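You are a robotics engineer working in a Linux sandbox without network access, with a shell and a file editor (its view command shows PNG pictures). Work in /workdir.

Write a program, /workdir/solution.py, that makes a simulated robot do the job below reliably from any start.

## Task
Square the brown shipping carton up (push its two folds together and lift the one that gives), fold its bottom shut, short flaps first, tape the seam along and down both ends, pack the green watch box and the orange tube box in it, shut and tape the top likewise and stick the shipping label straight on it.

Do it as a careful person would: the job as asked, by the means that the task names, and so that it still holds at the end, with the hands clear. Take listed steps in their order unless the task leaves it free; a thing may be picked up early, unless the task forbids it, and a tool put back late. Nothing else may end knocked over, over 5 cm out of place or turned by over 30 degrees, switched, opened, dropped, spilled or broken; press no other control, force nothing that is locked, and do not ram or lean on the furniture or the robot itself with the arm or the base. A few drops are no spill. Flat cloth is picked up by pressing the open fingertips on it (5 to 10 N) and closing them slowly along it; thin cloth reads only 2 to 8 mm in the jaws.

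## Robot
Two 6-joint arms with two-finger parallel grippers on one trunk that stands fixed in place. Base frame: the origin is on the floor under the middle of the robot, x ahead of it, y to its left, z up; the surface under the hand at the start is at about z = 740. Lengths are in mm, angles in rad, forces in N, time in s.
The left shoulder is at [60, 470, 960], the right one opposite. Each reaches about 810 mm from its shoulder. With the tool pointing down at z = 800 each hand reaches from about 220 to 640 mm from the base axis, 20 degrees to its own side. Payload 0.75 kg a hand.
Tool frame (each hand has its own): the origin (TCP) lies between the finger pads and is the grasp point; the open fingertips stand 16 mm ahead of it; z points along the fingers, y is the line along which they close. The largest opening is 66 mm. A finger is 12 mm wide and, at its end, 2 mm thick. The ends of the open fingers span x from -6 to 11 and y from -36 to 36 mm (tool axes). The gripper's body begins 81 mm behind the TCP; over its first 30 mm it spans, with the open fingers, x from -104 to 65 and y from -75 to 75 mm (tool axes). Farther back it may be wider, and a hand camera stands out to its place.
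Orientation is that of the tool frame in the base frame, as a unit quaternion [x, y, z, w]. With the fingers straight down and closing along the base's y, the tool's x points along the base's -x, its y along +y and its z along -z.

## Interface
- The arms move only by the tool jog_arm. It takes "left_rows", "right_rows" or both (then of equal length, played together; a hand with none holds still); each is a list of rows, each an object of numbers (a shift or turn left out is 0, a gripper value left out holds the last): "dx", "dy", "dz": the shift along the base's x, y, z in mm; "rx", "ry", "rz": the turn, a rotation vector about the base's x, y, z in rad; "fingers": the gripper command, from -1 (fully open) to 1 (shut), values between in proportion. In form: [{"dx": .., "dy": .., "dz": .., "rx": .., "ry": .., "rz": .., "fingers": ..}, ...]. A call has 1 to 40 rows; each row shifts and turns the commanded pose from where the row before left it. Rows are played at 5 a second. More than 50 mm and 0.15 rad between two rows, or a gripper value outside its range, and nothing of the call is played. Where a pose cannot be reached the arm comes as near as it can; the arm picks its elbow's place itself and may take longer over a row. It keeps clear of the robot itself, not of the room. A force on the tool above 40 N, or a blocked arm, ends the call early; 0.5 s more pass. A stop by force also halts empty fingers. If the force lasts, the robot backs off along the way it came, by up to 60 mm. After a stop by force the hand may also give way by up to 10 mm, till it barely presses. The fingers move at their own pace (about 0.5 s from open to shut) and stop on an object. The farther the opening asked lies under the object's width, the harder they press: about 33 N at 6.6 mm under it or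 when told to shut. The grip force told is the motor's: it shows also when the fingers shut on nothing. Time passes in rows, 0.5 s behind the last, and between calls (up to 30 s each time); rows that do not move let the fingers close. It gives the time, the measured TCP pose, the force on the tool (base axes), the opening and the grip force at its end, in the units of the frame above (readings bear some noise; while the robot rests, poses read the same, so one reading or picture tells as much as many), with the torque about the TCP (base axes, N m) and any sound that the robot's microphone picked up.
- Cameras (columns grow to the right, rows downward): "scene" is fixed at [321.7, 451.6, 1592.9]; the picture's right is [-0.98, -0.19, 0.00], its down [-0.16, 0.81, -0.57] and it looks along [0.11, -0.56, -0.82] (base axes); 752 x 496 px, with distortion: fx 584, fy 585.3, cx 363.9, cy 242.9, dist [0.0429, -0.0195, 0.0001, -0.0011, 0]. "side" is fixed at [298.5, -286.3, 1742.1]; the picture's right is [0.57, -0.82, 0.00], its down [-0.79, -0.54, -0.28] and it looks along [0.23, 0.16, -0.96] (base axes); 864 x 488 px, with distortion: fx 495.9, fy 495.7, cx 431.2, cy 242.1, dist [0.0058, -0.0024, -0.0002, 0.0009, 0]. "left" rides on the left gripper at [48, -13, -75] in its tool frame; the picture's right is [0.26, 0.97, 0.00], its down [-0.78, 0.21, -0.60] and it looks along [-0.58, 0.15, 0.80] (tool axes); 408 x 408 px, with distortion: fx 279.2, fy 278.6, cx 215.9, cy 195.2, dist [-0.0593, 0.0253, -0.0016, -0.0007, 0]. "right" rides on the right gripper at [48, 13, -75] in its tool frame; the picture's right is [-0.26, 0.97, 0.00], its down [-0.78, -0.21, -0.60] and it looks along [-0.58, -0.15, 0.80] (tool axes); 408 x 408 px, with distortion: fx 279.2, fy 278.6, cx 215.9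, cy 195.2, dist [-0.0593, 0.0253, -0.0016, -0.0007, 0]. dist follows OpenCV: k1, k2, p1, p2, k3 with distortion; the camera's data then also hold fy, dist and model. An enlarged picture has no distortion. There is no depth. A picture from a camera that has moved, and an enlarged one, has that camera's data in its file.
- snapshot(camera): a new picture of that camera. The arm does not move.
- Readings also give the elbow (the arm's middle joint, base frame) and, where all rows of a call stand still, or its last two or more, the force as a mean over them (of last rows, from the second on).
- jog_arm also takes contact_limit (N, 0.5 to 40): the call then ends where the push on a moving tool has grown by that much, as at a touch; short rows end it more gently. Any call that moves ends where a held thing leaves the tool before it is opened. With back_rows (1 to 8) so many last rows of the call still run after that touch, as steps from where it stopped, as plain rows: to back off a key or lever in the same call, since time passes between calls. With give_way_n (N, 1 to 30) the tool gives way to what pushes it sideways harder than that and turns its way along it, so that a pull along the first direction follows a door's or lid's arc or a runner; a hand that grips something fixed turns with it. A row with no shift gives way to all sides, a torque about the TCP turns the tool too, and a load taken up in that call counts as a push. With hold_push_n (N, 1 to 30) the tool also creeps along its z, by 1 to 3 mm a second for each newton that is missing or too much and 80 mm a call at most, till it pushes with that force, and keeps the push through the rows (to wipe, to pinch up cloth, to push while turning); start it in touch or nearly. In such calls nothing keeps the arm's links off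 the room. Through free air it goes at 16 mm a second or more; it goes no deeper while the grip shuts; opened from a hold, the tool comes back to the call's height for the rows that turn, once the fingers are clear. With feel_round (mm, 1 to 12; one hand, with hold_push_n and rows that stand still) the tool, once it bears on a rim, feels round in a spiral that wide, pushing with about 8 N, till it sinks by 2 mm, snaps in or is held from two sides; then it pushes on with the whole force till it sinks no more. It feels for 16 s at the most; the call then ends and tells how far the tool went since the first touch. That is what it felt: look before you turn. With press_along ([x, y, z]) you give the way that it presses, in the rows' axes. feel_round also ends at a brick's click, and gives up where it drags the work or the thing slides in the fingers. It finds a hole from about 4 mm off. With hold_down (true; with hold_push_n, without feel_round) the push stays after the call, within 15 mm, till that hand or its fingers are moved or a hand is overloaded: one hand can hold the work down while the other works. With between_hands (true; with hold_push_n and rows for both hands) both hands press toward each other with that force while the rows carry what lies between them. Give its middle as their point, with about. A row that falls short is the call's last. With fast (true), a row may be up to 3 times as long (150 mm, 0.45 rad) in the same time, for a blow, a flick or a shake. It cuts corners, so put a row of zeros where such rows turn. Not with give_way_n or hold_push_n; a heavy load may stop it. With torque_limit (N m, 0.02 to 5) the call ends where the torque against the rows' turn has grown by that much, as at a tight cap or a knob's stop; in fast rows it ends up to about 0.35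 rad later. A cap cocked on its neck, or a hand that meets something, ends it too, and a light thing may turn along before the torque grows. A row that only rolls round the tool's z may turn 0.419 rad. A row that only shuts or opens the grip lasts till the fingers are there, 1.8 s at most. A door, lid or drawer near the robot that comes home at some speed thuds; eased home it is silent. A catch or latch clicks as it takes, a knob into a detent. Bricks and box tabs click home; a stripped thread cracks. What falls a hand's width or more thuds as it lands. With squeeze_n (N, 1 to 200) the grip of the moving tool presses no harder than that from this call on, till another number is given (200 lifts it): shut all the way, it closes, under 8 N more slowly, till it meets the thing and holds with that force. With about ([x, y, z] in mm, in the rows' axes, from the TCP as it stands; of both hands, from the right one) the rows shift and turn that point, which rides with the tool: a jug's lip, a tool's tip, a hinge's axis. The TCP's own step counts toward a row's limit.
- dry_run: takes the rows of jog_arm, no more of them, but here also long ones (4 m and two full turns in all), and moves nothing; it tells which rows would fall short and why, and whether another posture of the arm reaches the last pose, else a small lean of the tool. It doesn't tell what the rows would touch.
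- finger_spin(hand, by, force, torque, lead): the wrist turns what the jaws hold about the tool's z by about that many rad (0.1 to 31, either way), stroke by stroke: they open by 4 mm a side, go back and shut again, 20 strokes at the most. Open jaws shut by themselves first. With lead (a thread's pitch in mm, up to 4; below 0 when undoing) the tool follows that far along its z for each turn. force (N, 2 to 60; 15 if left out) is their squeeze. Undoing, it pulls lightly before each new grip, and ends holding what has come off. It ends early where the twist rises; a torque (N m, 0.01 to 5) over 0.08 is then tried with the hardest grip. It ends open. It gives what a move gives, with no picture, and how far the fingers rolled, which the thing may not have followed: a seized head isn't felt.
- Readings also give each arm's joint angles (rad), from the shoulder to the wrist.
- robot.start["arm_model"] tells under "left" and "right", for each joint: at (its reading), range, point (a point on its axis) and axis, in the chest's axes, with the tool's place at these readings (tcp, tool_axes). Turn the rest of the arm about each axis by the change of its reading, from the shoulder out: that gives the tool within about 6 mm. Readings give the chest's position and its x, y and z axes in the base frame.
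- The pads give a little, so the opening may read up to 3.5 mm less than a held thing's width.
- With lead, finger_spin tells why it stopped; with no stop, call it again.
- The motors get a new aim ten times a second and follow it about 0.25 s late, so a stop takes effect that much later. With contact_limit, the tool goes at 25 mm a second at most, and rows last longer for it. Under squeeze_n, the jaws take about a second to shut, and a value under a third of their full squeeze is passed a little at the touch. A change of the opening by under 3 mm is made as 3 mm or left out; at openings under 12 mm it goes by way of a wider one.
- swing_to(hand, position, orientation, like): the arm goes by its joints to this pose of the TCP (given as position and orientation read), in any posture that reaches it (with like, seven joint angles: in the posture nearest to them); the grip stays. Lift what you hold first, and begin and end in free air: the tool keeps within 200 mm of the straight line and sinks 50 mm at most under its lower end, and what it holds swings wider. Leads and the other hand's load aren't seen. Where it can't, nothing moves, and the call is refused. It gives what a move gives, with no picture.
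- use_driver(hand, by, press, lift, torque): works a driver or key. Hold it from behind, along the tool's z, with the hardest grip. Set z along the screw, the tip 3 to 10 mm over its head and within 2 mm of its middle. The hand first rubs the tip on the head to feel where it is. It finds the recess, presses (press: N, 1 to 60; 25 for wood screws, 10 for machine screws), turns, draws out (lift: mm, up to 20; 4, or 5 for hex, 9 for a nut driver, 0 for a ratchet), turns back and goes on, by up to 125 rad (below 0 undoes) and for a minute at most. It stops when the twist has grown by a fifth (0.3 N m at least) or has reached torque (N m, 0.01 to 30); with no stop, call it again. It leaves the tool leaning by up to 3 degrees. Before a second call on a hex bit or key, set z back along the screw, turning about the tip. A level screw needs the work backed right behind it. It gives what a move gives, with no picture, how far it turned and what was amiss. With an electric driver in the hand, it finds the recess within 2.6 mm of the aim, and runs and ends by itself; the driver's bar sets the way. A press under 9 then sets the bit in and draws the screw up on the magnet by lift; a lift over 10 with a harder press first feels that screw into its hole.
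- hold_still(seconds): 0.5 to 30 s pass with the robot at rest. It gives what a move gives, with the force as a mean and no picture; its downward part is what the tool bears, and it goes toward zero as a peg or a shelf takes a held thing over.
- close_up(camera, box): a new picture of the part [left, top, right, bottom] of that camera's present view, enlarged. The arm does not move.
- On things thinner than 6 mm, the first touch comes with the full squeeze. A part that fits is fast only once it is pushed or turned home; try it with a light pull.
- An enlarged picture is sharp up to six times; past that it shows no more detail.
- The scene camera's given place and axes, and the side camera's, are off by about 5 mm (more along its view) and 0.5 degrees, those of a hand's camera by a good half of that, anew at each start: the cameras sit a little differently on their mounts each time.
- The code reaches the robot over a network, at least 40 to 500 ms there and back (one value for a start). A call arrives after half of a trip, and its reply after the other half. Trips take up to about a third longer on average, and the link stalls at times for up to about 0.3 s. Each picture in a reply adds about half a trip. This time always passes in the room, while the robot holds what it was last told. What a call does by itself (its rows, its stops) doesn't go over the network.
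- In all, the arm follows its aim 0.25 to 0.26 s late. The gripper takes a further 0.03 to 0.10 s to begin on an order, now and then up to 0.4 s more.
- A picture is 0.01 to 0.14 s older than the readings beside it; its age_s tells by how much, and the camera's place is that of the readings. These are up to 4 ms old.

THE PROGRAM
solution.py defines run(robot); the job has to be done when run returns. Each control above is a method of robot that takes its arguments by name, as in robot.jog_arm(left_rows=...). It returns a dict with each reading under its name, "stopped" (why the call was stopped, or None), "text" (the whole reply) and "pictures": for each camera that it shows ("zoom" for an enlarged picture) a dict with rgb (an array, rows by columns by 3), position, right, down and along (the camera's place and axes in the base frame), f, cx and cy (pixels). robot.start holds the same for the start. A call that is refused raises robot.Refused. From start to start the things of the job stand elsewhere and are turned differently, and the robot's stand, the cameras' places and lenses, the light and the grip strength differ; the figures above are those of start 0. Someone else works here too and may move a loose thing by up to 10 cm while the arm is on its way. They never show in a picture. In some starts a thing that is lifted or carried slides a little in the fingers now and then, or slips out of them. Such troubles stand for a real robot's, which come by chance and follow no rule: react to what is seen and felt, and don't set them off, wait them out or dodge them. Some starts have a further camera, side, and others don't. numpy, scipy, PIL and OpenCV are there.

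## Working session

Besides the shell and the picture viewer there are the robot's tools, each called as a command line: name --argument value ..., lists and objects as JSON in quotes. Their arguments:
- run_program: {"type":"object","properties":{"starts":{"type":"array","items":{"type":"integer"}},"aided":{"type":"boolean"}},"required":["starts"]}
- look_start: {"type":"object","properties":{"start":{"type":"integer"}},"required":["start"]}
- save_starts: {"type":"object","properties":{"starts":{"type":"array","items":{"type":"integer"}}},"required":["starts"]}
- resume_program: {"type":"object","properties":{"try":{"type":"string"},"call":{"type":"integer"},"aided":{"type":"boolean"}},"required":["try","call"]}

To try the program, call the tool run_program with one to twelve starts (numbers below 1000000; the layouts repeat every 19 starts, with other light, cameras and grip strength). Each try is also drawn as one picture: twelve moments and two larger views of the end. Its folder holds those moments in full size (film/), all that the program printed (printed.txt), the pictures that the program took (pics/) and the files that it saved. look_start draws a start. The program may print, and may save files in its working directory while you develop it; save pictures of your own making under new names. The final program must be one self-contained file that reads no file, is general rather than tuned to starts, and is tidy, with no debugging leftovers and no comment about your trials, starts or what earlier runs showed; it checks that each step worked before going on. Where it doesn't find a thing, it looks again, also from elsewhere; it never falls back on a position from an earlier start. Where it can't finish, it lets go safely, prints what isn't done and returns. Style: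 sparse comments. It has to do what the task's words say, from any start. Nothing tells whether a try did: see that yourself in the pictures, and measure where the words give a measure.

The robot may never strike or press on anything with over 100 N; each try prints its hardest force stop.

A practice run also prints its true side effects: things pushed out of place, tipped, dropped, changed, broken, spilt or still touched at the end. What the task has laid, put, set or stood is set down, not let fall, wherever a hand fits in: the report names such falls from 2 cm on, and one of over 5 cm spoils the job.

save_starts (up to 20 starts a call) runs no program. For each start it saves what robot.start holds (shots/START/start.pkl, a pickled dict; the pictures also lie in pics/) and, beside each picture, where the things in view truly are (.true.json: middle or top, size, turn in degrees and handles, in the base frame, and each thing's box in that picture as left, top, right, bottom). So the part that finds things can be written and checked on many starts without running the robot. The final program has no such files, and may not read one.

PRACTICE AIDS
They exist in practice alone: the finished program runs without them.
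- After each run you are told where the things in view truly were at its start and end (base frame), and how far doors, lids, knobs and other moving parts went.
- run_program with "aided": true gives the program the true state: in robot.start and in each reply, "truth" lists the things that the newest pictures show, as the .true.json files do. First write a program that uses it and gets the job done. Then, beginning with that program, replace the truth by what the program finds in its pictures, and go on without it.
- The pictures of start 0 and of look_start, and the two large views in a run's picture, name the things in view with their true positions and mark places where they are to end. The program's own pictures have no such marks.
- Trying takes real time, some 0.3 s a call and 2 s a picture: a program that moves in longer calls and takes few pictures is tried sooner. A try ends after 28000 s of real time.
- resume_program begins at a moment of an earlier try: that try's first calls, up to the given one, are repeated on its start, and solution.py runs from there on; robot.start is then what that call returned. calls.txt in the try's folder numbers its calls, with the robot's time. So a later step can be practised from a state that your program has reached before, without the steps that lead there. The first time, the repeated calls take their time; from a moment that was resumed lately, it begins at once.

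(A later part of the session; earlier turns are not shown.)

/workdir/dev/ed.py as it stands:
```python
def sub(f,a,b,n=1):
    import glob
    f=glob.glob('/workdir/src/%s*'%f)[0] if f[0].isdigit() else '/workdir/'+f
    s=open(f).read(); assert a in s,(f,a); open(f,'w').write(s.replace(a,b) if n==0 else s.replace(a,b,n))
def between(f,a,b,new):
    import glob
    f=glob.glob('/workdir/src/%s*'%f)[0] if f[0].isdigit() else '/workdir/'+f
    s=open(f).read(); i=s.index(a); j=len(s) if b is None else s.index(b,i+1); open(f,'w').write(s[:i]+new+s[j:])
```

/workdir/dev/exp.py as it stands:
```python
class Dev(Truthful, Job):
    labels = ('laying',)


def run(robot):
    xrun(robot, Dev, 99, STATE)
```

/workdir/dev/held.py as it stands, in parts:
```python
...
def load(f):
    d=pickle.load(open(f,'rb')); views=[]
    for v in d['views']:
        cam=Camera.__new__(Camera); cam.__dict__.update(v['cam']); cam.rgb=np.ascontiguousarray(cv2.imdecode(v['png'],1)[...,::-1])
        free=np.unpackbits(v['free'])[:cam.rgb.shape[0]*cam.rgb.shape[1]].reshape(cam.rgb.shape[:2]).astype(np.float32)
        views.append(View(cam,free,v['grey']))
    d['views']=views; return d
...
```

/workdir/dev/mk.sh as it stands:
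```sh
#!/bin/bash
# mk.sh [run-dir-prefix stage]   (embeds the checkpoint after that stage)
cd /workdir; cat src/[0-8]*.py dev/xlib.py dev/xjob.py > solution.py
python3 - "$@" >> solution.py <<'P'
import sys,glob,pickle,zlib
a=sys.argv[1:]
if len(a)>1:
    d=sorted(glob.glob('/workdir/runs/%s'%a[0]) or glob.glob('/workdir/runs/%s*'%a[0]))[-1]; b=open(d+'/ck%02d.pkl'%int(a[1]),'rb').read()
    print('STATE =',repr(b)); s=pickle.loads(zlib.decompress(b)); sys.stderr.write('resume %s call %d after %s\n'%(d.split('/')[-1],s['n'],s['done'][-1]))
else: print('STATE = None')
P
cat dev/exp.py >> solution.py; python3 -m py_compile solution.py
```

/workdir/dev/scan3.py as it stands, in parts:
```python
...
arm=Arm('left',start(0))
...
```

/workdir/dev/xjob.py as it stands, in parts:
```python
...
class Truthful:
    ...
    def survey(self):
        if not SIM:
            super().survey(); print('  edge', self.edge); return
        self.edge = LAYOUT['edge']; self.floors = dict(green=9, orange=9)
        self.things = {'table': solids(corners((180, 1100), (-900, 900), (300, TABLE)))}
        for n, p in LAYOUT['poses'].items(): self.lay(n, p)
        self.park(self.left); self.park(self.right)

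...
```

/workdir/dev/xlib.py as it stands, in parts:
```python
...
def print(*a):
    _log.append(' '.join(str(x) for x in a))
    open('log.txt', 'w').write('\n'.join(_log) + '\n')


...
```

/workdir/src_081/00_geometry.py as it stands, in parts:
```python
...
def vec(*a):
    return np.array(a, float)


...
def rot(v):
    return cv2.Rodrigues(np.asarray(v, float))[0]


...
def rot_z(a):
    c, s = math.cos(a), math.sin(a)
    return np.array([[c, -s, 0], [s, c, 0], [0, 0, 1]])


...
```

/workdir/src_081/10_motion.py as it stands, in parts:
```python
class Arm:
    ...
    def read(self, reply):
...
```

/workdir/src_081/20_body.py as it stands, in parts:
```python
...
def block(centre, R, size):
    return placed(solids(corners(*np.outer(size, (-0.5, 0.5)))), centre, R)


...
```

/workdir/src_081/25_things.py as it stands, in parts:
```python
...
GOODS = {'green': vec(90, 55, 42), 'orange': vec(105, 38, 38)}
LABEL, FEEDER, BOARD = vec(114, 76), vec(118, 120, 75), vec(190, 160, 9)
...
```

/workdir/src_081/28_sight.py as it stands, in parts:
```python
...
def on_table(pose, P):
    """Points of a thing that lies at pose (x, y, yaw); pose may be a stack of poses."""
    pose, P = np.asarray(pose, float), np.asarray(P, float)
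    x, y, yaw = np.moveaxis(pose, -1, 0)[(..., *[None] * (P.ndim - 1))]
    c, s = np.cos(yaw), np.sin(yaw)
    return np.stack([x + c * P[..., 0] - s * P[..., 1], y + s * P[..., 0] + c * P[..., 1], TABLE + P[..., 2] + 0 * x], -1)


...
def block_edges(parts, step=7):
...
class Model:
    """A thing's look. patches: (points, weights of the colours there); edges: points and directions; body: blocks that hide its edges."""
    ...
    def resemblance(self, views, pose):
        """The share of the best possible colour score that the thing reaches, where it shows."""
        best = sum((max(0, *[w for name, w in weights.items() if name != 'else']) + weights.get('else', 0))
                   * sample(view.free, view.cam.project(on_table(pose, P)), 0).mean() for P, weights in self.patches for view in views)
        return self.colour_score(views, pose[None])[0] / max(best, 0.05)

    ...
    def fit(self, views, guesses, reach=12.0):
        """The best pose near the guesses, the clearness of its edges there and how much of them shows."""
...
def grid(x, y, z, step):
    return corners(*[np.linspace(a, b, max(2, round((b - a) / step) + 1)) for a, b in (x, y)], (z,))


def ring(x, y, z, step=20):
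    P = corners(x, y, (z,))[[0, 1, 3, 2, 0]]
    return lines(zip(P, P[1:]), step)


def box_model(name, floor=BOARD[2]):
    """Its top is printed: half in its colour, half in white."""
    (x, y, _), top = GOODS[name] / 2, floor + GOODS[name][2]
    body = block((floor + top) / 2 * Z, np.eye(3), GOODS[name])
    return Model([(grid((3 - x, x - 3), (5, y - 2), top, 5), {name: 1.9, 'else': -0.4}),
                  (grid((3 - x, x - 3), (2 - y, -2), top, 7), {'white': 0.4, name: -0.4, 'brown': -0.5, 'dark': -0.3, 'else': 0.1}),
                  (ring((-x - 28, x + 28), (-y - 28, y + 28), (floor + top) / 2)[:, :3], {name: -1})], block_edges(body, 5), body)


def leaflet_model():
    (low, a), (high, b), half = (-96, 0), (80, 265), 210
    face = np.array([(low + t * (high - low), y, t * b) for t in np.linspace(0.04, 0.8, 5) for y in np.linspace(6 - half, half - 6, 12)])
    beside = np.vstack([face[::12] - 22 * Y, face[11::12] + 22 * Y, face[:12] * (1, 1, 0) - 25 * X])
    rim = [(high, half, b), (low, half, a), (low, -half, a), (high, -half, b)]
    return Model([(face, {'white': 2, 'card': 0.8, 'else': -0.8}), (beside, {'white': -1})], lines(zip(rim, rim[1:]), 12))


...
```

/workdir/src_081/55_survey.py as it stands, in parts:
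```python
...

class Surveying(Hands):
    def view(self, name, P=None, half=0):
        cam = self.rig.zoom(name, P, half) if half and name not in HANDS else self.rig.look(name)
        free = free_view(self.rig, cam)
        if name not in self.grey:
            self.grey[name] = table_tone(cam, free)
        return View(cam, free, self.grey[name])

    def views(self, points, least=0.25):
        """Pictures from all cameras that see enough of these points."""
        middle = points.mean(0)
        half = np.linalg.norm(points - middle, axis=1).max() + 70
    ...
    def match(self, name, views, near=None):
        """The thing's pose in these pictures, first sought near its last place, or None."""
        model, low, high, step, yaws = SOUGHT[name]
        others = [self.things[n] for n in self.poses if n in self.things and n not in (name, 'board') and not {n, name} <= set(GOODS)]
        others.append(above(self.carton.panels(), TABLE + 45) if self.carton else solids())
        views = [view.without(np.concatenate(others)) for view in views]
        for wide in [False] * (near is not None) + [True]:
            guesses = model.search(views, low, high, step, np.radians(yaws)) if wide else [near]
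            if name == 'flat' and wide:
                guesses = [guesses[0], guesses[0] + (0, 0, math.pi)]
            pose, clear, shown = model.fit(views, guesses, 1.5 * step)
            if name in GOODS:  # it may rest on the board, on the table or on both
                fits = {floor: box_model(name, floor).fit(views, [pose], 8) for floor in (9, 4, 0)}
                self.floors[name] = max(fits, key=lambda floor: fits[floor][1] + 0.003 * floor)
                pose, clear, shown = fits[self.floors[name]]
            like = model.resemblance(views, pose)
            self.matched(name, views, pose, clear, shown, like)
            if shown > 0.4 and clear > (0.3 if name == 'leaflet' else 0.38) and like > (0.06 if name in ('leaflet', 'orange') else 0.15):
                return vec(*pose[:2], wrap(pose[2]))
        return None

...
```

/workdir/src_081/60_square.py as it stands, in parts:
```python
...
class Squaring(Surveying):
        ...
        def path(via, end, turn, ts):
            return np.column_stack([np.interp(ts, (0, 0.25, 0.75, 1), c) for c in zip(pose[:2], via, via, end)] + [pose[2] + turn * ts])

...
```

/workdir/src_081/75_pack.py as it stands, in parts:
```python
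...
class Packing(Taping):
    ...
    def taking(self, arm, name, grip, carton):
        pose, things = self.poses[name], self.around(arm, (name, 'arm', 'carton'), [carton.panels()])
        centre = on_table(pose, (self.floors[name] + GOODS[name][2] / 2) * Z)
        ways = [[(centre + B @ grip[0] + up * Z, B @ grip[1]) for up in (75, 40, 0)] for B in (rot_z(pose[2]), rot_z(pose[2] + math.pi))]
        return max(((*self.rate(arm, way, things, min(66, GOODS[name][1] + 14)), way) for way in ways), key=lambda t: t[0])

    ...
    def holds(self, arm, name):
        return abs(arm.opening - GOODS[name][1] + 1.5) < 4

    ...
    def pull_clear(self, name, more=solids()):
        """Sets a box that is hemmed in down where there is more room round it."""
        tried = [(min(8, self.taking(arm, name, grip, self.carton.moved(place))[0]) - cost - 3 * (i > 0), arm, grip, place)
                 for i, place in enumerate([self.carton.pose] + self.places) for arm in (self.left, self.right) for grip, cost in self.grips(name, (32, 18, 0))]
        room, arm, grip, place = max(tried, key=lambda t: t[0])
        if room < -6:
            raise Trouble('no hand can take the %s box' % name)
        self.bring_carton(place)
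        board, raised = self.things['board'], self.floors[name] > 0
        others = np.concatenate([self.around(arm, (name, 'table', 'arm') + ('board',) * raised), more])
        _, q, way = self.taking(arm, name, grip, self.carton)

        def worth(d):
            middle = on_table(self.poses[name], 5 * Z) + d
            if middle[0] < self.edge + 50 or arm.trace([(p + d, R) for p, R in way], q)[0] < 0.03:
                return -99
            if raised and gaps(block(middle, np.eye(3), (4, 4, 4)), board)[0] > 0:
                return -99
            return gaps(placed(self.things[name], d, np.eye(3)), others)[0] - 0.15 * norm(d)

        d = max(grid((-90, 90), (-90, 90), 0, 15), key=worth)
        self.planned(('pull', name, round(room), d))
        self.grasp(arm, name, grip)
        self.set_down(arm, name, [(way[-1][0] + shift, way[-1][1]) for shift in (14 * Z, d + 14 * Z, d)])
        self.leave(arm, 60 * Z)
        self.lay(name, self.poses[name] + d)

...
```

```bash
cd /workdir; python3 - <<'P'
exec(open('dev/ed.py').read())
between('28','def box_model','def leaflet_model','''def box_model(name, floor=BOARD[2], roll=0.0):
    """Its top is printed: half in its colour, half in white."""
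    (x, y, z), R = GOODS[name] / 2, rot(roll * X)
    middle = (floor + z) * Z
    body = block(middle, R, GOODS[name])
    return Model([(middle + grid((3 - x, x - 3), (5, y - 2), z, 5) @ R.T, {name: 1.9, 'else': -0.4}),
                  (middle + grid((3 - x, x - 3), (2 - y, -2), z, 7) @ R.T, {'white': 0.4, name: -0.4, 'brown': -0.5, 'dark': -0.3, 'else': 0.1}),
                  (ring((-x - 28, x + 28), (-y - 28, y + 28), middle[2])[:, :3], {name: -1})], block_edges(body, 5), body)


''')
sub('50','self.floors','self.rests')
between('55',"            if name in GOODS:  # it may","            like = ","""            if name in GOODS:
                fits = {rest: box_model(name, *rest).fit(views, [pose], 10) for rest in RESTS}
                self.rests[name] = max(fits, key=lambda rest: fits[rest][1] + 0.003 * rest[0] - 0.1 * abs(rest[1]))
                pose, clear, shown = fits[self.rests[name]]
                model = box_model(name, *self.rests[name])
""")
sub('55',"\n\n\nclass Surveying","\nRESTS = (9, 0), (4, 0), (0, 0), (5, 0.3), (5, -0.3)  # height and roll of a box on the board, on the table or on both\n\n\nclass Surveying")
between('75',"        centre = on_table(pose, (self.floors","        return max(((*self.rate","""        floor, roll = self.rests[name]
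        centre, B = on_table(pose, (floor + GOODS[name][2] / 2) * Z), rot_z(pose[2]) @ rot(roll * X)
        ways = [[(centre + B @ grip[0] + up * Z, B @ grip[1]) for up in (75, 40, 0)] for B in (B, B @ rot_z(math.pi))]
""")
sub('75',"self.floors[name] > 0","self.rests[name][0] > 0")
sub('dev/xjob.py',"self.floors = dict(green=9, orange=9)","self.rests = dict(green=(9, 0), orange=(9, 0))")
P
cat > dev/rest.py <<'P'
import sys; sys.path.insert(0,'/workdir/dev')
from held import *
for f in sys.argv[1:]:
    d=load(f); name=f.split('_')[-1][:-4]; t=d['TR'].get({'green':'green watch box','orange':'orange tube box'}[name])
    fits={r:box_model(name,*r).fit(d['views'],[d['pose']],10) for r in RESTS}
    b=max(fits,key=lambda r:fits[r][1]+0.003*r[0]-0.1*abs(r[1]))
    print(f[5:],len(d['views']),[round(fits[r][1],2) for r in RESTS],b,'err',t and np.round(fits[b][0][:2]-t['centre'][:2]),t and (t['centre'][2],t['tilt']),'like %.2f'%box_model(name,*b).resemblance(d['views'],fits[b][0]))
P
python3 dev/rest.py $(ls runs/082_start80/*orange.pkl | awk 'NR%6==1') ; for r in 76 77 78 79 81 82 83 84 85; do python3 dev/rest.py $(ls runs/082_start$r/*_orange.pkl | head -2)  $(ls runs/082_start$r/*_green.pkl | head -2); done
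```

```text
082_start80/d007_orange.pkl 3 [np.float64(0.34), np.float64(0.34), np.float64(0.32), np.float64(0.19), np.float64(0.5)] (5, -0.3) err [-1.  0.] (np.float64(764.0), 20) like 0.57
082_start80/d057_orange.pkl 3 [np.float64(0.36), np.float64(0.35), np.float64(0.34), np.float64(0.19), np.float64(0.48)] (5, -0.3) err [-2. -0.] (np.float64(764.0), 20) like 0.52
082_start80/d064_orange.pkl 3 [np.float64(0.27), np.float64(0.26), np.float64(0.21), np.float64(0.17), np.float64(0.49)] (5, -0.3) err [-2. -0.] (np.float64(764.0), 20) like 0.71
082_start80/d070_orange.pkl 3 [np.float64(0.39), np.float64(0.37), np.float64(0.37), np.float64(0.23), np.float64(0.49)] (5, -0.3) err [-2.  0.] (np.float64(764.0), 20) like 0.44
082_start80/d077_orange.pkl 3 [np.float64(0.36), np.float64(0.36), np.float64(0.36), np.float64(0.24), np.float64(0.48)] (5, -0.3) err [-2. -1.] (np.float64(764.0), 17) like 0.43
082_start80/d084_orange.pkl 3 [np.float64(0.23), np.float64(0.23), np.float64(0.23), np.float64(0.15), np.float64(0.48)] (5, -0.3) err [-2. -1.] (np.float64(764.0), 17) like 0.73
082_start80/d090_orange.pkl 3 [np.float64(0.34), np.float64(0.34), np.float64(0.35), np.float64(0.22), np.float64(0.49)] (5, -0.3) err [-1. -1.] (np.float64(764.0), 17) like 0.48
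082_start80/d097_orange.pkl 3 [np.float64(0.34), np.float64(0.36), np.float64(0.35), np.float64(0.23), np.float64(0.47)] (5, -0.3) err [-2. -1.] (np.float64(764.0), 17) like 0.48
082_start80/d104_orange.pkl 3 [np.float64(0.35), np.float64(0.35), np.float64(0.34), np.float64(0.23), np.float64(0.47)] (5, -0.3) err [-2. -2.] (np.float64(764.0), 17) like 0.47
082_start80/d111_orange.pkl 3 [np.float64(0.25), np.float64(0.28), np.float64(0.27), np.float64(0.14), np.float64(0.46)] (5, -0.3) err [-3. -1.] (np.float64(764.0), 17) like 0.75
082_start80/d117_orange.pkl 3 [np.float64(0.35), np.float64(0.35), np.float64(0.35), np.float64(0.22), np.float64(0.49)] (5, -0.3) err [-1. -1.] (np.float64(764.0), 17) like 0.47
082_start80/d124_orange.pkl 3 [np.float64(0.32), np.float64(0.34), np.float64(0.33), np.float64(0.22), np.float64(0.5)] (5, -0.3) err [-2. -1.] (np.float64(764.0), 17) like 0.53
082_start76/d007_orange.pkl 2 [np.float64(0.59), np.float64(0.55), np.float64(0.41), np.float64(0.36), np.float64(0.39)] (9, 0) err [ 2. -1.] (np.float64(768.0), 0) like 0.51
082_start76/d142_orange.pkl 3 [np.float64(0.58), np.float64(0.56), np.float64(0.43), np.float64(0.3), np.float64(0.31)] (9, 0) err [ 3. -1.] (np.float64(768.0), 0) like 0.84
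082_start76/d006_green.pkl 2 [np.float64(0.56), np.float64(0.52), np.float64(0.45), np.float64(0.4), np.float64(0.25)] (9, 0) err [2. 0.] (np.float64(770.0), 0) like 0.96
082_start76/d133_green.pkl 3 [np.float64(0.58), np.float64(0.58), np.float64(0.52), np.float64(0.33), np.float64(0.23)] (9, 0) err [ 2. -1.] (np.float64(770.0), 0) like 0.93
082_start77/d007_orange.pkl 3 [np.float64(0.59), np.float64(0.54), np.float64(0.49), np.float64(0.33), np.float64(0.42)] (9, 0) err [ 0. -1.] (np.float64(768.0), 0) like 0.77
082_start77/d045_orange.pkl 3 [np.float64(0.62), np.float64(0.51), np.float64(0.4), np.float64(0.22), np.float64(0.31)] (9, 0) err [ 0. -0.] (np.float64(768.0), 0) like 0.81
082_start77/d006_green.pkl 3 [np.float64(0.58), np.float64(0.49), np.float64(0.38), np.float64(0.31), np.float64(0.36)] (9, 0) err [-0.  0.] (np.float64(770.0), 0) like 0.92
082_start77/d040_green.pkl 3 [np.float64(0.58), np.float64(0.51), np.float64(0.42), np.float64(0.28), np.float64(0.31)] (9, 0) err [ 1. -1.] (np.float64(770.0), 0) like 0.92
082_start78/d007_orange.pkl 3 [np.float64(0.55), np.float64(0.55), np.float64(0.49), np.float64(0.37), np.float64(0.38)] (9, 0) err [-3. -1.] (np.float64(768.0), 0) like 0.53
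082_start78/d045_orange.pkl 3 [np.float64(0.47), np.float64(0.56), np.float64(0.44), np.float64(0.32), np.float64(0.28)] (4, 0) err [-2.  0.] (np.float64(768.0), 0) like 0.67
082_start78/d006_green.pkl 3 [np.float64(0.51), np.float64(0.56), np.float64(0.46), np.float64(0.39), np.float64(0.4)] (4, 0) err [-3.  1.] (np.float64(770.0), 0) like 0.85
082_start78/d038_green.pkl 3 [np.float64(0.41), np.float64(0.46), np.float64(0.41), np.float64(0.26), np.float64(0.31)] (4, 0) err [-3.  2.] (np.float64(770.0), 0) like 0.91
082_start79/d007_orange.pkl 3 [np.float64(0.53), np.float64(0.51), np.float64(0.44), np.float64(0.45), np.float64(0.34)] (9, 0) err [1. 0.] (np.float64(768.0), 0) like 0.58
082_start79/d056_orange.pkl 3 [np.float64(0.59), np.float64(0.5), np.float64(0.44), np.float64(0.43), np.float64(0.25)] (9, 0) err [ 0. -1.] (np.float64(768.0), 0) like 0.78
082_start79/d006_green.pkl 3 [np.float64(0.61), np.float64(0.55), np.float64(0.46), np.float64(0.29), np.float64(0.35)] (9, 0) err [-0.  1.] (np.float64(770.0), 0) like 0.96
082_start79/d049_green.pkl 3 [np.float64(0.59), np.float64(0.49), np.float64(0.38), np.float64(0.21), np.float64(0.26)] (9, 0) err [-1.  0.] (np.float64(770.0), 0) like 0.96
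082_start81/d009_orange.pkl 3 [np.float64(0.54), np.float64(0.52), np.float64(0.44), np.float64(0.43), np.float64(0.27)] (9, 0) err [-2. -0.] (np.float64(768.0), 0) like 0.45
082_start81/d050_orange.pkl 3 [np.float64(0.52), np.float64(0.45), np.float64(0.42), np.float64(0.43), np.float64(0.24)] (9, 0) err [-2.  1.] (np.float64(768.0), 0) like 0.57
082_start81/d008_green.pkl 3 [np.float64(0.41), np.float64(0.43), np.float64(0.4), np.float64(0.34), np.float64(0.36)] (9, 0) err [-2. -2.] (np.float64(768.0), 9) like 0.76
082_start81/d042_green.pkl 3 [np.float64(0.32), np.float64(0.39), np.float64(0.38), np.float64(0.37), np.float64(0.32)] (4, 0) err [-1. -4.] (np.float64(768.0), 9) like 0.81
082_start82/d007_orange.pkl 3 [np.float64(0.56), np.float64(0.58), np.float64(0.51), np.float64(0.34), np.float64(0.44)] (9, 0) err [-1.  0.] (np.float64(768.0), 0) like 0.79
082_start82/d043_orange.pkl 3 [np.float64(0.45), np.float64(0.63), np.float64(0.56), np.float64(0.28), np.float64(0.34)] (4, 0) err [ 1. -1.] (np.float64(768.0), 0) like 0.93
082_start82/d006_green.pkl 3 [np.float64(0.54), np.float64(0.5), np.float64(0.44), np.float64(0.41), np.float64(0.38)] (9, 0) err [ 0. -2.] (np.float64(770.0), 0) like 0.90
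082_start82/d036_green.pkl 2 [np.float64(0.49), np.float64(0.61), np.float64(0.63), np.float64(0.33), np.float64(0.32)] (0, 0) err [ 2. -1.] (np.float64(770.0), 0) like 0.91
082_start83/d007_orange.pkl 3 [np.float64(0.61), np.float64(0.59), np.float64(0.45), np.float64(0.21), np.float64(0.36)] (9, 0) err [-1.  0.] (np.float64(768.0), 0) like 0.51
082_start83/d045_orange.pkl 3 [np.float64(0.57), np.float64(0.55), np.float64(0.31), np.float64(0.18), np.float64(0.3)] (9, 0) err [-0. -0.] (np.float64(768.0), 0) like 0.72
082_start83/d006_green.pkl 3 [np.float64(0.58), np.float64(0.5), np.float64(0.43), np.float64(0.47), np.float64(0.31)] (9, 0) err [-1.  0.] (np.float64(770.0), 0) like 0.94
082_start83/d038_green.pkl 3 [np.float64(0.59), np.float64(0.46), np.float64(0.4), np.float64(0.37), np.float64(0.25)] (9, 0) err [-1. -1.] (np.float64(770.0), 0) like 0.93
082_start84/d007_orange.pkl 3 [np.float64(0.61), np.float64(0.46), np.float64(0.39), np.float64(0.42), np.float64(0.41)] (9, 0) err [ 2. -1.] (np.float64(768.0), 0) like 0.47
082_start84/d061_orange.pkl 3 [np.float64(0.59), np.float64(0.38), np.float64(0.44), np.float64(0.39), np.float64(0.26)] (9, 0) err [ 3. -0.] (np.float64(768.0), 0) like 0.83
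082_start84/d006_green.pkl 3 [np.float64(0.59), np.float64(0.48), np.float64(0.37), np.float64(0.41), np.float64(0.4)] (9, 0) err [5. 1.] (np.float64(770.0), 0) like 0.79
082_start84/d054_green.pkl 3 [np.float64(0.61), np.float64(0.63), np.float64(0.56), np.float64(0.37), np.float64(0.29)] (4, 0) err [4. 1.] (np.float64(770.0), 0) like 0.97
082_start85/d007_orange.pkl 3 [np.float64(0.54), np.float64(0.56), np.float64(0.52), np.float64(0.48), np.float64(0.3)] (9, 0) err [-2.  1.] (np.float64(768.0), 0) like 0.33
082_start85/d048_orange.pkl 3 [np.float64(0.58), np.float64(0.55), np.float64(0.45), np.float64(0.37), np.float64(0.32)] (9, 0) err [-2.  0.] (np.float64(768.0), 0) like 0.66
082_start85/d006_green.pkl 3 [np.float64(0.56), np.float64(0.54), np.float64(0.46), np.float64(0.4), np.float64(0.37)] (9, 0) err [-2. -1.] (np.float64(770.0), 0) like 0.91
082_start85/d041_green.pkl 2 [np.float64(0.64), np.float64(0.59), np.float64(0.42), np.float64(0.27), np.float64(0.26)] (9, 0) err [-2. -1.] (np.float64(770.0), 0) like 0.97
```

```bash
cd /workdir; python3 - <<'P'
exec(open('dev/ed.py').read())
sub('28','floor=BOARD[2], roll=0.0):','floor=BOARD[2], roll=0, pitch=0):')
sub('28','rot(roll * X)','rot(vec(roll, pitch, 0))')
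sub('55',"RESTS = (9, 0), (4, 0), (0, 0), (5, 0.3), (5, -0.3)  # height and roll of a box on the board, on the table or on both",
"# Height, roll and pitch of a box that rests on the board, on the table or on both.\nRESTS = (9, 0, 0), (4, 0, 0), (0, 0, 0), (5, 0.3, 0), (5, -0.3, 0), (6, 0, 0.14), (6, 0, -0.14)")
sub('55',"0.1 * abs(rest[1])","0.03 * any(rest[1:])")
sub('75',"floor, roll = self.rests[name]","floor, roll, pitch = self.rests[name]")
sub('75',"rot(roll * X)","rot(vec(roll, pitch, 0))")
sub('dev/xjob.py',"dict(green=(9, 0), orange=(9, 0))","dict(green=(9, 0, 0), orange=(9, 0, 0))")
sub('dev/rest.py',"0.1*abs(r[1])","0.03*any(r[1:])")
sub('dev/rest.py',"round(fits[r][1],2)","round(float(fits[r][1]),2)")
sub('dev/rest.py',"t['centre'][2]","float(t['centre'][2])")
P
python3 dev/rest.py runs/082_start81/*green.pkl;  for r in 76 77 78 79 82 83 84 85; do python3 dev/rest.py $(ls runs/082_start$r/*_orange.pkl | head -3)  $(ls runs/082_start$r/*_green.pkl | head -3); done | cut -c10-; python3 - <<'P'
import json,glob
for s in range(19):
    seen={}
    for f in glob.glob('/workdir/shots/%d/pics/*.true.json'%s)+glob.glob('/workdir/shots/%d/pics/*.true.json'%(s+19)):
        for t in json.load(open(f))['things']:
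            if 'box' in t['name']: seen[t['name']]=(t['centre'],t['yaw'],t['tilt'])
    print(s,seen)
P
```

```text
082_start81/d008_green.pkl 3 [0.41, 0.43, 0.4, 0.34, 0.36, 0.42, 0.35] (9, 0, 0) err [-2. -2.] (768.0, 9) like 0.76
082_start81/d042_green.pkl 3 [0.32, 0.39, 0.38, 0.37, 0.32, 0.4, 0.29] (4, 0, 0) err [-1. -4.] (768.0, 9) like 0.81
082_start81/d043_green.pkl 2 [0.33, 0.39, 0.32, 0.34, 0.32, 0.36, 0.24] (4, 0, 0) err [-1. -3.] (768.0, 9) like 0.64
082_start81/d044_green.pkl 2 [0.33, 0.39, 0.33, 0.33, 0.26, 0.37, 0.24] (4, 0, 0) err [-1. -3.] (768.0, 9) like 0.64
082_start81/d049_green.pkl 3 [0.55, 0.62, 0.57, 0.41, 0.3, 0.53, 0.49] (4, 0, 0) err [0. 1.] (765.0, 0) like 0.92
76/d007_orange.pkl 2 [0.59, 0.55, 0.41, 0.36, 0.39, 0.51, 0.49] (9, 0, 0) err [ 2. -1.] (768.0, 0) like 0.51
76/d142_orange.pkl 3 [0.58, 0.56, 0.43, 0.3, 0.31, 0.45, 0.38] (9, 0, 0) err [ 3. -1.] (768.0, 0) like 0.84
76/d143_orange.pkl 3 [0.59, 0.59, 0.57, 0.19, 0.39, 0.42, 0.48] (9, 0, 0) err [ 3. -1.] (768.0, 0) like 0.89
76/d006_green.pkl 2 [0.56, 0.52, 0.45, 0.4, 0.25, 0.53, 0.49] (9, 0, 0) err [2. 0.] (770.0, 0) like 0.96
76/d133_green.pkl 3 [0.58, 0.58, 0.52, 0.33, 0.23, 0.52, 0.46] (9, 0, 0) err [ 2. -1.] (770.0, 0) like 0.93
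76/d136_green.pkl 3 [0.5, 0.54, 0.32, 0.33, 0.17, 0.53, 0.55] (4, 0, 0) err [ 3. -1.] (770.0, 0) like 0.94
77/d007_orange.pkl 3 [0.59, 0.54, 0.49, 0.33, 0.42, 0.55, 0.51] (9, 0, 0) err [ 0. -1.] (768.0, 0) like 0.77
77/d045_orange.pkl 3 [0.62, 0.51, 0.4, 0.22, 0.31, 0.43, 0.47] (9, 0, 0) err [ 0. -0.] (768.0, 0) like 0.81
77/d046_orange.pkl 2 [0.61, 0.59, 0.56, 0.17, 0.35, 0.54, 0.48] (9, 0, 0) err [ 1. -0.] (768.0, 0) like 0.84
77/d006_green.pkl 3 [0.58, 0.49, 0.38, 0.31, 0.36, 0.45, 0.46] (9, 0, 0) err [-0.  0.] (770.0, 0) like 0.92
77/d040_green.pkl 3 [0.58, 0.51, 0.42, 0.28, 0.31, 0.46, 0.39] (9, 0, 0) err [ 1. -1.] (770.0, 0) like 0.92
77/d041_green.pkl 2 [0.61, 0.52, 0.46, 0.27, 0.22, 0.48, 0.36] (9, 0, 0) err [ 0. -0.] (770.0, 0) like 0.93
78/d007_orange.pkl 3 [0.55, 0.55, 0.49, 0.37, 0.38, 0.49, 0.48] (9, 0, 0) err [-3. -1.] (768.0, 0) like 0.53
78/d045_orange.pkl 3 [0.47, 0.56, 0.44, 0.32, 0.28, 0.42, 0.4] (4, 0, 0) err [-2.  0.] (768.0, 0) like 0.67
78/d046_orange.pkl 2 [0.42, 0.45, 0.44, 0.1, 0.4, 0.4, 0.38] (4, 0, 0) err [1. 7.] (768.0, 0) like 0.66
78/d006_green.pkl 3 [0.51, 0.56, 0.46, 0.39, 0.4, 0.41, 0.47] (4, 0, 0) err [-3.  1.] (770.0, 0) like 0.85
78/d038_green.pkl 3 [0.41, 0.46, 0.41, 0.26, 0.31, 0.31, 0.34] (4, 0, 0) err [-3.  2.] (770.0, 0) like 0.91
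78/d039_green.pkl 2 [0.39, 0.53, 0.44, 0.17, 0.31, 0.26, 0.3] (4, 0, 0) err [-2.  2.] (770.0, 0) like 0.83
79/d007_orange.pkl 3 [0.53, 0.51, 0.44, 0.45, 0.34, 0.46, 0.45] (9, 0, 0) err [1. 0.] (768.0, 0) like 0.58
79/d056_orange.pkl 3 [0.59, 0.5, 0.44, 0.43, 0.25, 0.42, 0.4] (9, 0, 0) err [ 0. -1.] (768.0, 0) like 0.78
79/d059_orange.pkl 2 [0.54, 0.57, 0.44, 0.32, 0.41, 0.46, 0.33] (4, 0, 0) err [ 2. -2.] (768.0, 0) like 0.74
79/d006_green.pkl 3 [0.61, 0.55, 0.46, 0.29, 0.35, 0.5, 0.48] (9, 0, 0) err [-0.  1.] (770.0, 0) like 0.96
79/d049_green.pkl 3 [0.59, 0.49, 0.38, 0.21, 0.26, 0.4, 0.4] (9, 0, 0) err [-1.  0.] (770.0, 0) like 0.96
79/d050_green.pkl 3 [0.56, 0.4, 0.26, 0.14, 0.26, 0.44, 0.34] (9, 0, 0) err [-1. -0.] (770.0, 0) like 0.92
82/d007_orange.pkl 3 [0.56, 0.58, 0.51, 0.34, 0.44, 0.51, 0.53] (9, 0, 0) err [-1.  0.] (768.0, 0) like 0.79
82/d043_orange.pkl 3 [0.45, 0.63, 0.56, 0.28, 0.34, 0.47, 0.51] (4, 0, 0) err [ 1. -1.] (768.0, 0) like 0.93
82/d044_orange.pkl 2 [0.59, 0.58, 0.51, 0.56, 0.2, 0.48, 0.54] (9, 0, 0) err [-2. -0.] (768.0, 0) like 0.86
82/d006_green.pkl 3 [0.54, 0.5, 0.44, 0.41, 0.38, 0.47, 0.42] (9, 0, 0) err [ 0. -2.] (770.0, 0) like 0.90
82/d036_green.pkl 2 [0.49, 0.61, 0.63, 0.33, 0.32, 0.45, 0.46] (0, 0, 0) err [ 2. -1.] (770.0, 0) like 0.91
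82/d037_green.pkl 1 [0.59, 0.62, 0.45, 0.12, 0.42, 0.57, 0.54] (4, 0, 0) err [2. 0.] (770.0, 0) like 0.88
83/d007_orange.pkl 3 [0.61, 0.59, 0.45, 0.21, 0.36, 0.49, 0.47] (9, 0, 0) err [-1.  0.] (768.0, 0) like 0.51
83/d045_orange.pkl 3 [0.57, 0.55, 0.31, 0.18, 0.3, 0.41, 0.42] (9, 0, 0) err [-0. -0.] (768.0, 0) like 0.72
83/d046_orange.pkl 3 [0.55, 0.52, 0.35, 0.12, 0.25, 0.36, 0.37] (9, 0, 0) err [-1. -1.] (768.0, 0) like 0.81
83/d006_green.pkl 3 [0.58, 0.5, 0.43, 0.47, 0.31, 0.44, 0.48] (9, 0, 0) err [-1.  0.] (770.0, 0) like 0.94
83/d038_green.pkl 3 [0.59, 0.46, 0.4, 0.37, 0.25, 0.39, 0.42] (9, 0, 0) err [-1. -1.] (770.0, 0) like 0.93
83/d039_green.pkl 3 [0.54, 0.42, 0.35, 0.3, 0.16, 0.34, 0.35] (9, 0, 0) err [-1. -1.] (770.0, 0) like 0.88
84/d007_orange.pkl 3 [0.61, 0.46, 0.39, 0.42, 0.41, 0.46, 0.4] (9, 0, 0) err [ 2. -1.] (768.0, 0) like 0.47
84/d061_orange.pkl 3 [0.59, 0.38, 0.44, 0.39, 0.26, 0.43, 0.44] (9, 0, 0) err [ 3. -0.] (768.0, 0) like 0.83
84/d064_orange.pkl 2 [0.59, 0.5, 0.49, 0.35, 0.43, 0.42, 0.46] (9, 0, 0) err [3. 1.] (768.0, 0) like 0.59
84/d006_green.pkl 3 [0.59, 0.48, 0.37, 0.41, 0.4, 0.4, 0.4] (9, 0, 0) err [5. 1.] (770.0, 0) like 0.79
84/d054_green.pkl 3 [0.61, 0.63, 0.56, 0.37, 0.29, 0.43, 0.46] (4, 0, 0) err [4. 1.] (770.0, 0) like 0.97
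84/d055_green.pkl 2 [0.56, 0.52, 0.36, 0.14, 0.38, 0.56, 0.47] (9, 0, 0) err [3. 0.] (770.0, 0) like 0.97
85/d007_orange.pkl 3 [0.54, 0.56, 0.52, 0.48, 0.3, 0.48, 0.47] (9, 0, 0) err [-2.  1.] (768.0, 0) like 0.33
85/d048_orange.pkl 3 [0.58, 0.55, 0.45, 0.37, 0.32, 0.44, 0.46] (9, 0, 0) err [-2.  0.] (768.0, 0) like 0.66
85/d049_orange.pkl 3 [0.59, 0.49, 0.47, 0.41, 0.23, 0.37, 0.47] (9, 0, 0) err [-2. -0.] (768.0, 0) like 0.81
85/d006_green.pkl 3 [0.56, 0.54, 0.46, 0.4, 0.37, 0.5, 0.48] (9, 0, 0) err [-2. -1.] (770.0, 0) like 0.91
85/d041_green.pkl 2 [0.64, 0.59, 0.42, 0.27, 0.26, 0.45, 0.47] (9, 0, 0) err [-2. -1.] (770.0, 0) like 0.97
85/d042_green.pkl 2 [0.61, 0.56, 0.42, 0.23, 0.43, 0.52, 0.46] (9, 0, 0) err [-2. -0.] (770.0, 0) like 0.78
0 {'green watch box': ([455.0, 100.0, 770.0], -77.0, 0), 'orange tube box': ([483.0, 223.0, 768.0], 162.0, 0)}
1 {'green watch box': ([409.0, 146.0, 770.0], 73.0, 0), 'orange tube box': ([402.0, 275.0, 768.0], 111.0, 0)}
2 {'green watch box': ([367.0, 266.0, 770.0], 20.0, 0), 'orange tube box': ([503.0, 209.0, 768.0], -124.0, 0)}
3 {'green watch box': ([355.0, 156.0, 770.0], 29.0, 0), 'orange tube box': ([484.0, 79.0, 768.0], -121.0, 0)}
4 {'green watch box': ([401.0, -6.0, 770.0], -123.0, 0), 'orange tube box': ([261.0, 107.0, 764.0], 10.0, 20)}
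5 {'green watch box': ([333.0, 130.0, 768.0], -163.0, 9), 'orange tube box': ([468.0, 262.0, 768.0], -81.0, 0)}
6 {'green watch box': ([337.0, 223.0, 770.0], -167.0, 0), 'orange tube box': ([499.0, 169.0, 768.0], 73.0, 0)}
7 {'green watch box': ([308.0, 314.0, 770.0], 12.0, 0), 'orange tube box': ([452.0, 242.0, 768.0], 82.0, 0)}
8 {'green watch box': ([324.0, 153.0, 770.0], -9.0, 0), 'orange tube box': ([456.0, 17.0, 768.0], -176.0, 0)}
9 {'green watch box': ([382.0, 108.0, 770.0], 179.0, 0), 'orange tube box': ([473.0, 160.0, 768.0], -76.0, 0)}
10 {'green watch box': ([329.0, 306.0, 770.0], -102.0, 0), 'orange tube box': ([430.0, 216.0, 768.0], -2.0, 0)}
11 {'green watch box': ([315.0, 183.0, 770.0], 113.0, 0), 'orange tube box': ([426.0, 151.0, 768.0], -100.0, 0)}
12 {'green watch box': ([389.0, 143.0, 770.0], -154.0, 0), 'orange tube box': ([503.0, 274.0, 768.0], 94.0, 0)}
13 {'green watch box': ([314.0, 256.0, 770.0], -141.0, 0), 'orange tube box': ([431.0, 96.0, 768.0], -7.0, 0)}
14 {'green watch box': ([378.0, 88.0, 770.0], -172.0, 0), 'orange tube box': ([463.0, 112.0, 768.0], -89.0, 0)}
15 {'green watch box': ([367.0, 175.0, 770.0], -79.0, 0), 'orange tube box': ([455.0, 186.0, 768.0], 100.0, 0)}
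16 {'green watch box': ([322.0, 195.0, 770.0], 47.0, 0), 'orange tube box': ([447.0, 209.0, 768.0], 47.0, 0)}
17 {'green watch box': ([343.0, 135.0, 770.0], -46.0, 0), 'orange tube box': ([496.0, 104.0, 768.0], -124.0, 0)}
18 {'green watch box': ([334.0, 257.0, 770.0], 177.0, 0), 'orange tube box': ([292.0, 169.0, 768.0], 179.0, 0)}
```

```bash
cd /workdir; python3 - <<'P'
exec(open('dev/ed.py').read())
sub('55',"(6, 0, 0.14), (6, 0, -0.14)","(7, 0.15, 0), (7, -0.15, 0), (7, 0.1, 0.1), (7, -0.1, 0.1), (7, 0.1, -0.1), (7, -0.1, -0.1)")
P
python3 dev/rest.py runs/082_start81/*green.pkl runs/082_start80/d007*  runs/082_start80/d064*; grep -h "green" runs/082_start81/printed.txt | head -12
```

```text
082_start81/d008_green.pkl 3 [0.41, 0.43, 0.4, 0.34, 0.36, 0.35, 0.48, 0.39, 0.5, 0.36, 0.4] (7, -0.1, 0.1) err [-1. -1.] (768.0, 9) like 0.87
082_start81/d042_green.pkl 3 [0.32, 0.39, 0.38, 0.37, 0.32, 0.28, 0.44, 0.36, 0.53, 0.28, 0.32] (7, -0.1, 0.1) err [-1. -1.] (768.0, 9) like 0.90
082_start81/d043_green.pkl 2 [0.33, 0.39, 0.32, 0.34, 0.32, 0.26, 0.43, 0.33, 0.55, 0.25, 0.3] (7, -0.1, 0.1) err [-1. -1.] (768.0, 9) like 0.77
082_start81/d044_green.pkl 2 [0.33, 0.39, 0.33, 0.33, 0.26, 0.26, 0.43, 0.33, 0.55, 0.25, 0.3] (7, -0.1, 0.1) err [-1. -1.] (768.0, 9) like 0.77
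082_start81/d049_green.pkl 3 [0.55, 0.62, 0.57, 0.41, 0.3, 0.52, 0.43, 0.51, 0.41, 0.58, 0.43] (4, 0, 0) err [0. 1.] (765.0, 0) like 0.92
082_start80/d007_orange.pkl 3 [0.34, 0.34, 0.32, 0.19, 0.5, 0.29, 0.36, 0.27, 0.33, 0.26, 0.32] (5, -0.3, 0) err [-1.  0.] (764.0, 20) like 0.57
082_start80/d064_orange.pkl 3 [0.27, 0.26, 0.21, 0.17, 0.49, 0.2, 0.31, 0.21, 0.23, 0.21, 0.24] (5, -0.3, 0) err [-2. -0.] (764.0, 20) like 0.71
```

```bash
cd /workdir; python3 - <<'P'
exec(open('dev/ed.py').read())
between('55',"# Height, roll and pitch","\n\n\nclass Surveying","""# Height, roll and pitch of a box that lies level, or tipped over the board's edge.
LEVEL = (9, 0, 0), (4, 0, 0), (0, 0, 0)
TIPPED = (5, 0.3, 0), (5, -0.3, 0), *[(7, 0.14 * math.cos(a), 0.14 * math.sin(a)) for a in np.arange(8) * math.pi / 4]""")
between('55',"            if name in GOODS:\n","            like = ","""            if name in GOODS:
                fits = {rest: box_model(name, *rest).fit(views, [pose], 10) for rest in LEVEL}
                if max(fit[1] for fit in fits.values()) < 0.46:
                    fits.update({rest: box_model(name, *rest).fit(views, [pose], 10) for rest in TIPPED})
                rest = self.rests[name] = max(fits, key=lambda rest: fits[rest][1] + 0.003 * rest[0] - 0.04 * (rest in TIPPED))
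                model, (pose, clear, shown) = box_model(name, *rest), fits[rest]
""")
sub('55',"clear > (0.3 if name == 'leaflet' else 0.38)","clear > (0.3 if name == 'leaflet' or name in GOODS and like > 0.45 else 0.38)")
sub('75',"return abs(arm.opening - GOODS[name][1] + 1.5) < 4","return abs(arm.opening - GOODS[name][1]) < 5.5")
P
sed -n 45,72p src/55_survey.py; cat dev/simall; dev/simall; grep -h 'TROUBLE\|GAVE\|Error\|== end' /tmp/sim_*.log | cut -c1-150
```

```text
    def lay(self, name, pose):
        self.poses[name] = pose
        self.things[name] = placed(SHAPES[name], on_table(pose, 0 * Z), rot_z(pose[2]))

    def match(self, name, views, near=None):
        """The thing's pose in these pictures, first sought near its last place, or None."""
        model, low, high, step, yaws = SOUGHT[name]
        others = [self.things[n] for n in self.poses if n in self.things and n not in (name, 'board') and not {n, name} <= set(GOODS)]
        others.append(above(self.carton.panels(), TABLE + 45) if self.carton else solids())
        views = [view.without(np.concatenate(others)) for view in views]
        for wide in [False] * (near is not None) + [True]:
            guesses = model.search(views, low, high, step, np.radians(yaws)) if wide else [near]
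            if name == 'flat' and wide:
                guesses = [guesses[0], guesses[0] + (0, 0, math.pi)]
            pose, clear, shown = model.fit(views, guesses, 1.5 * step)
            if name in GOODS:
                fits = {rest: box_model(name, *rest).fit(views, [pose], 10) for rest in LEVEL}
                if max(fit[1] for fit in fits.values()) < 0.46:
                    fits.update({rest: box_model(name, *rest).fit(views, [pose], 10) for rest in TIPPED})
                rest = self.rests[name] = max(fits, key=lambda rest: fits[rest][1] + 0.003 * rest[0] - 0.04 * (rest in TIPPED))
                model, (pose, clear, shown) = box_model(name, *rest), fits[rest]
            like = model.resemblance(views, pose)
            self.matched(name, views, pose, clear, shown, like)
            if shown > 0.4 and clear > (0.3 if name == 'leaflet' or name in GOODS and like > 0.45 else 0.38) and like > (0.06 if name in ('leaflet', 'orange') else 0.15):
                return vec(*pose[:2], wrap(pose[2]))
        return None

#!/bin/bash
# simall "starts" [args]
st=${1:-$(seq 0 18)}; shift
echo $st | tr ' ' '\n' | xargs -P2 -I{} sh -c "OMP_NUM_THREADS=1 python3 /workdir/dev/sim.py {} $* > /tmp/sim_{}.log 2>&1"
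```

```bash
cd /workdir; python3 - <<'P'
exec(open('dev/ed.py').read())
sub('55',"clear > (0.3 if name == 'leaflet' or name in GOODS and like > 0.45 else 0.38)","clear > (0.3 if name == 'leaflet' else 0.38)")
P
ls -la /tmp/sim_*.log | head -3; tail -n 5 /tmp/sim_3.log; sed -n 136,200p dev/xjob.py
```

```text
-rw-r--r-- 1 agent agent 338 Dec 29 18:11 /tmp/sim_0.log
-rw-r--r-- 1 agent agent 603 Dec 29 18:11 /tmp/sim_1.log
-rw-r--r-- 1 agent agent 553 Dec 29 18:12 /tmp/sim_10.log
  choose right push room 20.0 (0, 1) [ 0.13  0.36  2.17  1.62  1.34 -1.02]
VARIANT 0 0
VARIANT 0 0
VARIANT 1 0
VARIANT 0 0

    def begin_tape(self):
        if SIM: self.rig.sounds = type('L', (list,), dict(clear=lambda s: None))(['rip'])
        r = super().begin_tape()
        if not r: print('  TAPE not begun')
        return r

    def along_seam(self):
        r = super().along_seam()
        if not r: print('  TAPE seam not heard')
        return r or SIM

    def down_near_wall(self):
        return super().down_near_wall() or SIM

    def see_inside(self, name):
        if SIM: return vec(0, -12, 0)
        spot = super().see_inside(name); print('  inside', name, spot); return spot

    def see_carton(self, arm, bends=True):
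        if SIM: return self.watch(arm, self.carton_points(), 400)
        prior, ok = self.carton, True
        try:
            super().see_carton(arm, bends)
        except Trouble:
            if not (CRUTCH and self.true_carton(False)): raise
            ok = False
        c = self.true_carton(False)
        if c:
            c.upper = np.where(np.isnan(c.upper), self.carton.upper, c.upper)
            if not ok or norm((c.pose - self.carton.pose) * (1, 1, 100)) > 7 or abs(c.upper - self.carton.upper).max() > 14 or abs(c.skew - self.carton.skew) > 5:
                print('  VISION FAIL')
                if CRUTCH: self.carton = prior.moved(c.pose).but(skew=c.skew, upper=c.upper)
        self.note('seen')

    def fitted(self, box, clear, shown, arm):
        c = self.true_carton(False)
        print('  fit%s views %d clear %.2f shown %.1f' % (' ' if arm else '?', len(self.seen), clear, shown),
              *(('err', np.round(box.p - c.p).astype(int), '%.0f skew %.0f' % (np.degrees(wrap(box.yaw - c.yaw)), box.skew - c.skew), np.round(np.nan_to_num(box.upper - c.upper)).astype(int)) if c else (box.pose, box.skew, box.upper)))
        self.dump('carton', self.seen, prior=self.carton.__dict__, true=c and c.__dict__, arm=bool(arm))

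    def taped(self, *what):
        print('  TAPE', what)


CRUTCH = False
SIM = NO_SIDE = False


def freeze(v):
    if isinstance(v, Carton): return ('Carton', v.__dict__)
    if isinstance(v, Camera): return ('Camera', {k: x for k, x in v.__dict__.items() if k not in ('rgb', 'given')}, v.rgb.shape)
    if isinstance(v, Arm): return ('Arm', v.name)
    if isinstance(v, tuple) and v and isinstance(v[0], Arm): return None
    return v


def thaw(v, rig):
    if isinstance(v, tuple) and v and isinstance(v[0], str):
        if v[0] == 'Carton': return Carton(**v[1])
        if v[0] == 'Arm': return rig.arms[v[1]]
        if v[0] == 'Camera':
            cam = Camera.__new__(Camera); cam.__dict__.update(v[1]); cam.rgb = np.zeros(v[2], np.uint8); return cam
    return v
```

```bash
cd /workdir; dev/mk.sh; dev/simall "0 4 5 11 13 18"; for i in 0 4 5 11 13 18; do grep -H 'TROUBLE\|GAVE\|Error\|== end' /tmp/sim_$i.log | cut -c1-150; done; cat dev/lg
```

```text
/tmp/sim_0.log:== end t=864 calls 420 cpu 12
/tmp/sim_4.log:== end t=904 calls 430 cpu 16
/tmp/sim_5.log:== end t=862 calls 412 cpu 13
/tmp/sim_11.log:== end t=845 calls 412 cpu 14
/tmp/sim_13.log:== end t=889 calls 429 cpu 13
/tmp/sim_18.log:== end t=848 calls 405 cpu 12
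#!/bin/bash
# lg [run prefix] [grep pattern]
r=${1:-$(ls /workdir/runs | tail -1 | cut -c1-3)}
for d in $(ls -dv /workdir/runs/${r}*); do echo "#### $(basename $d)"; grep -E "${2:-.}" $d/log.txt; grep -A12 Traceback $d/printed.txt | tail -8; done
```

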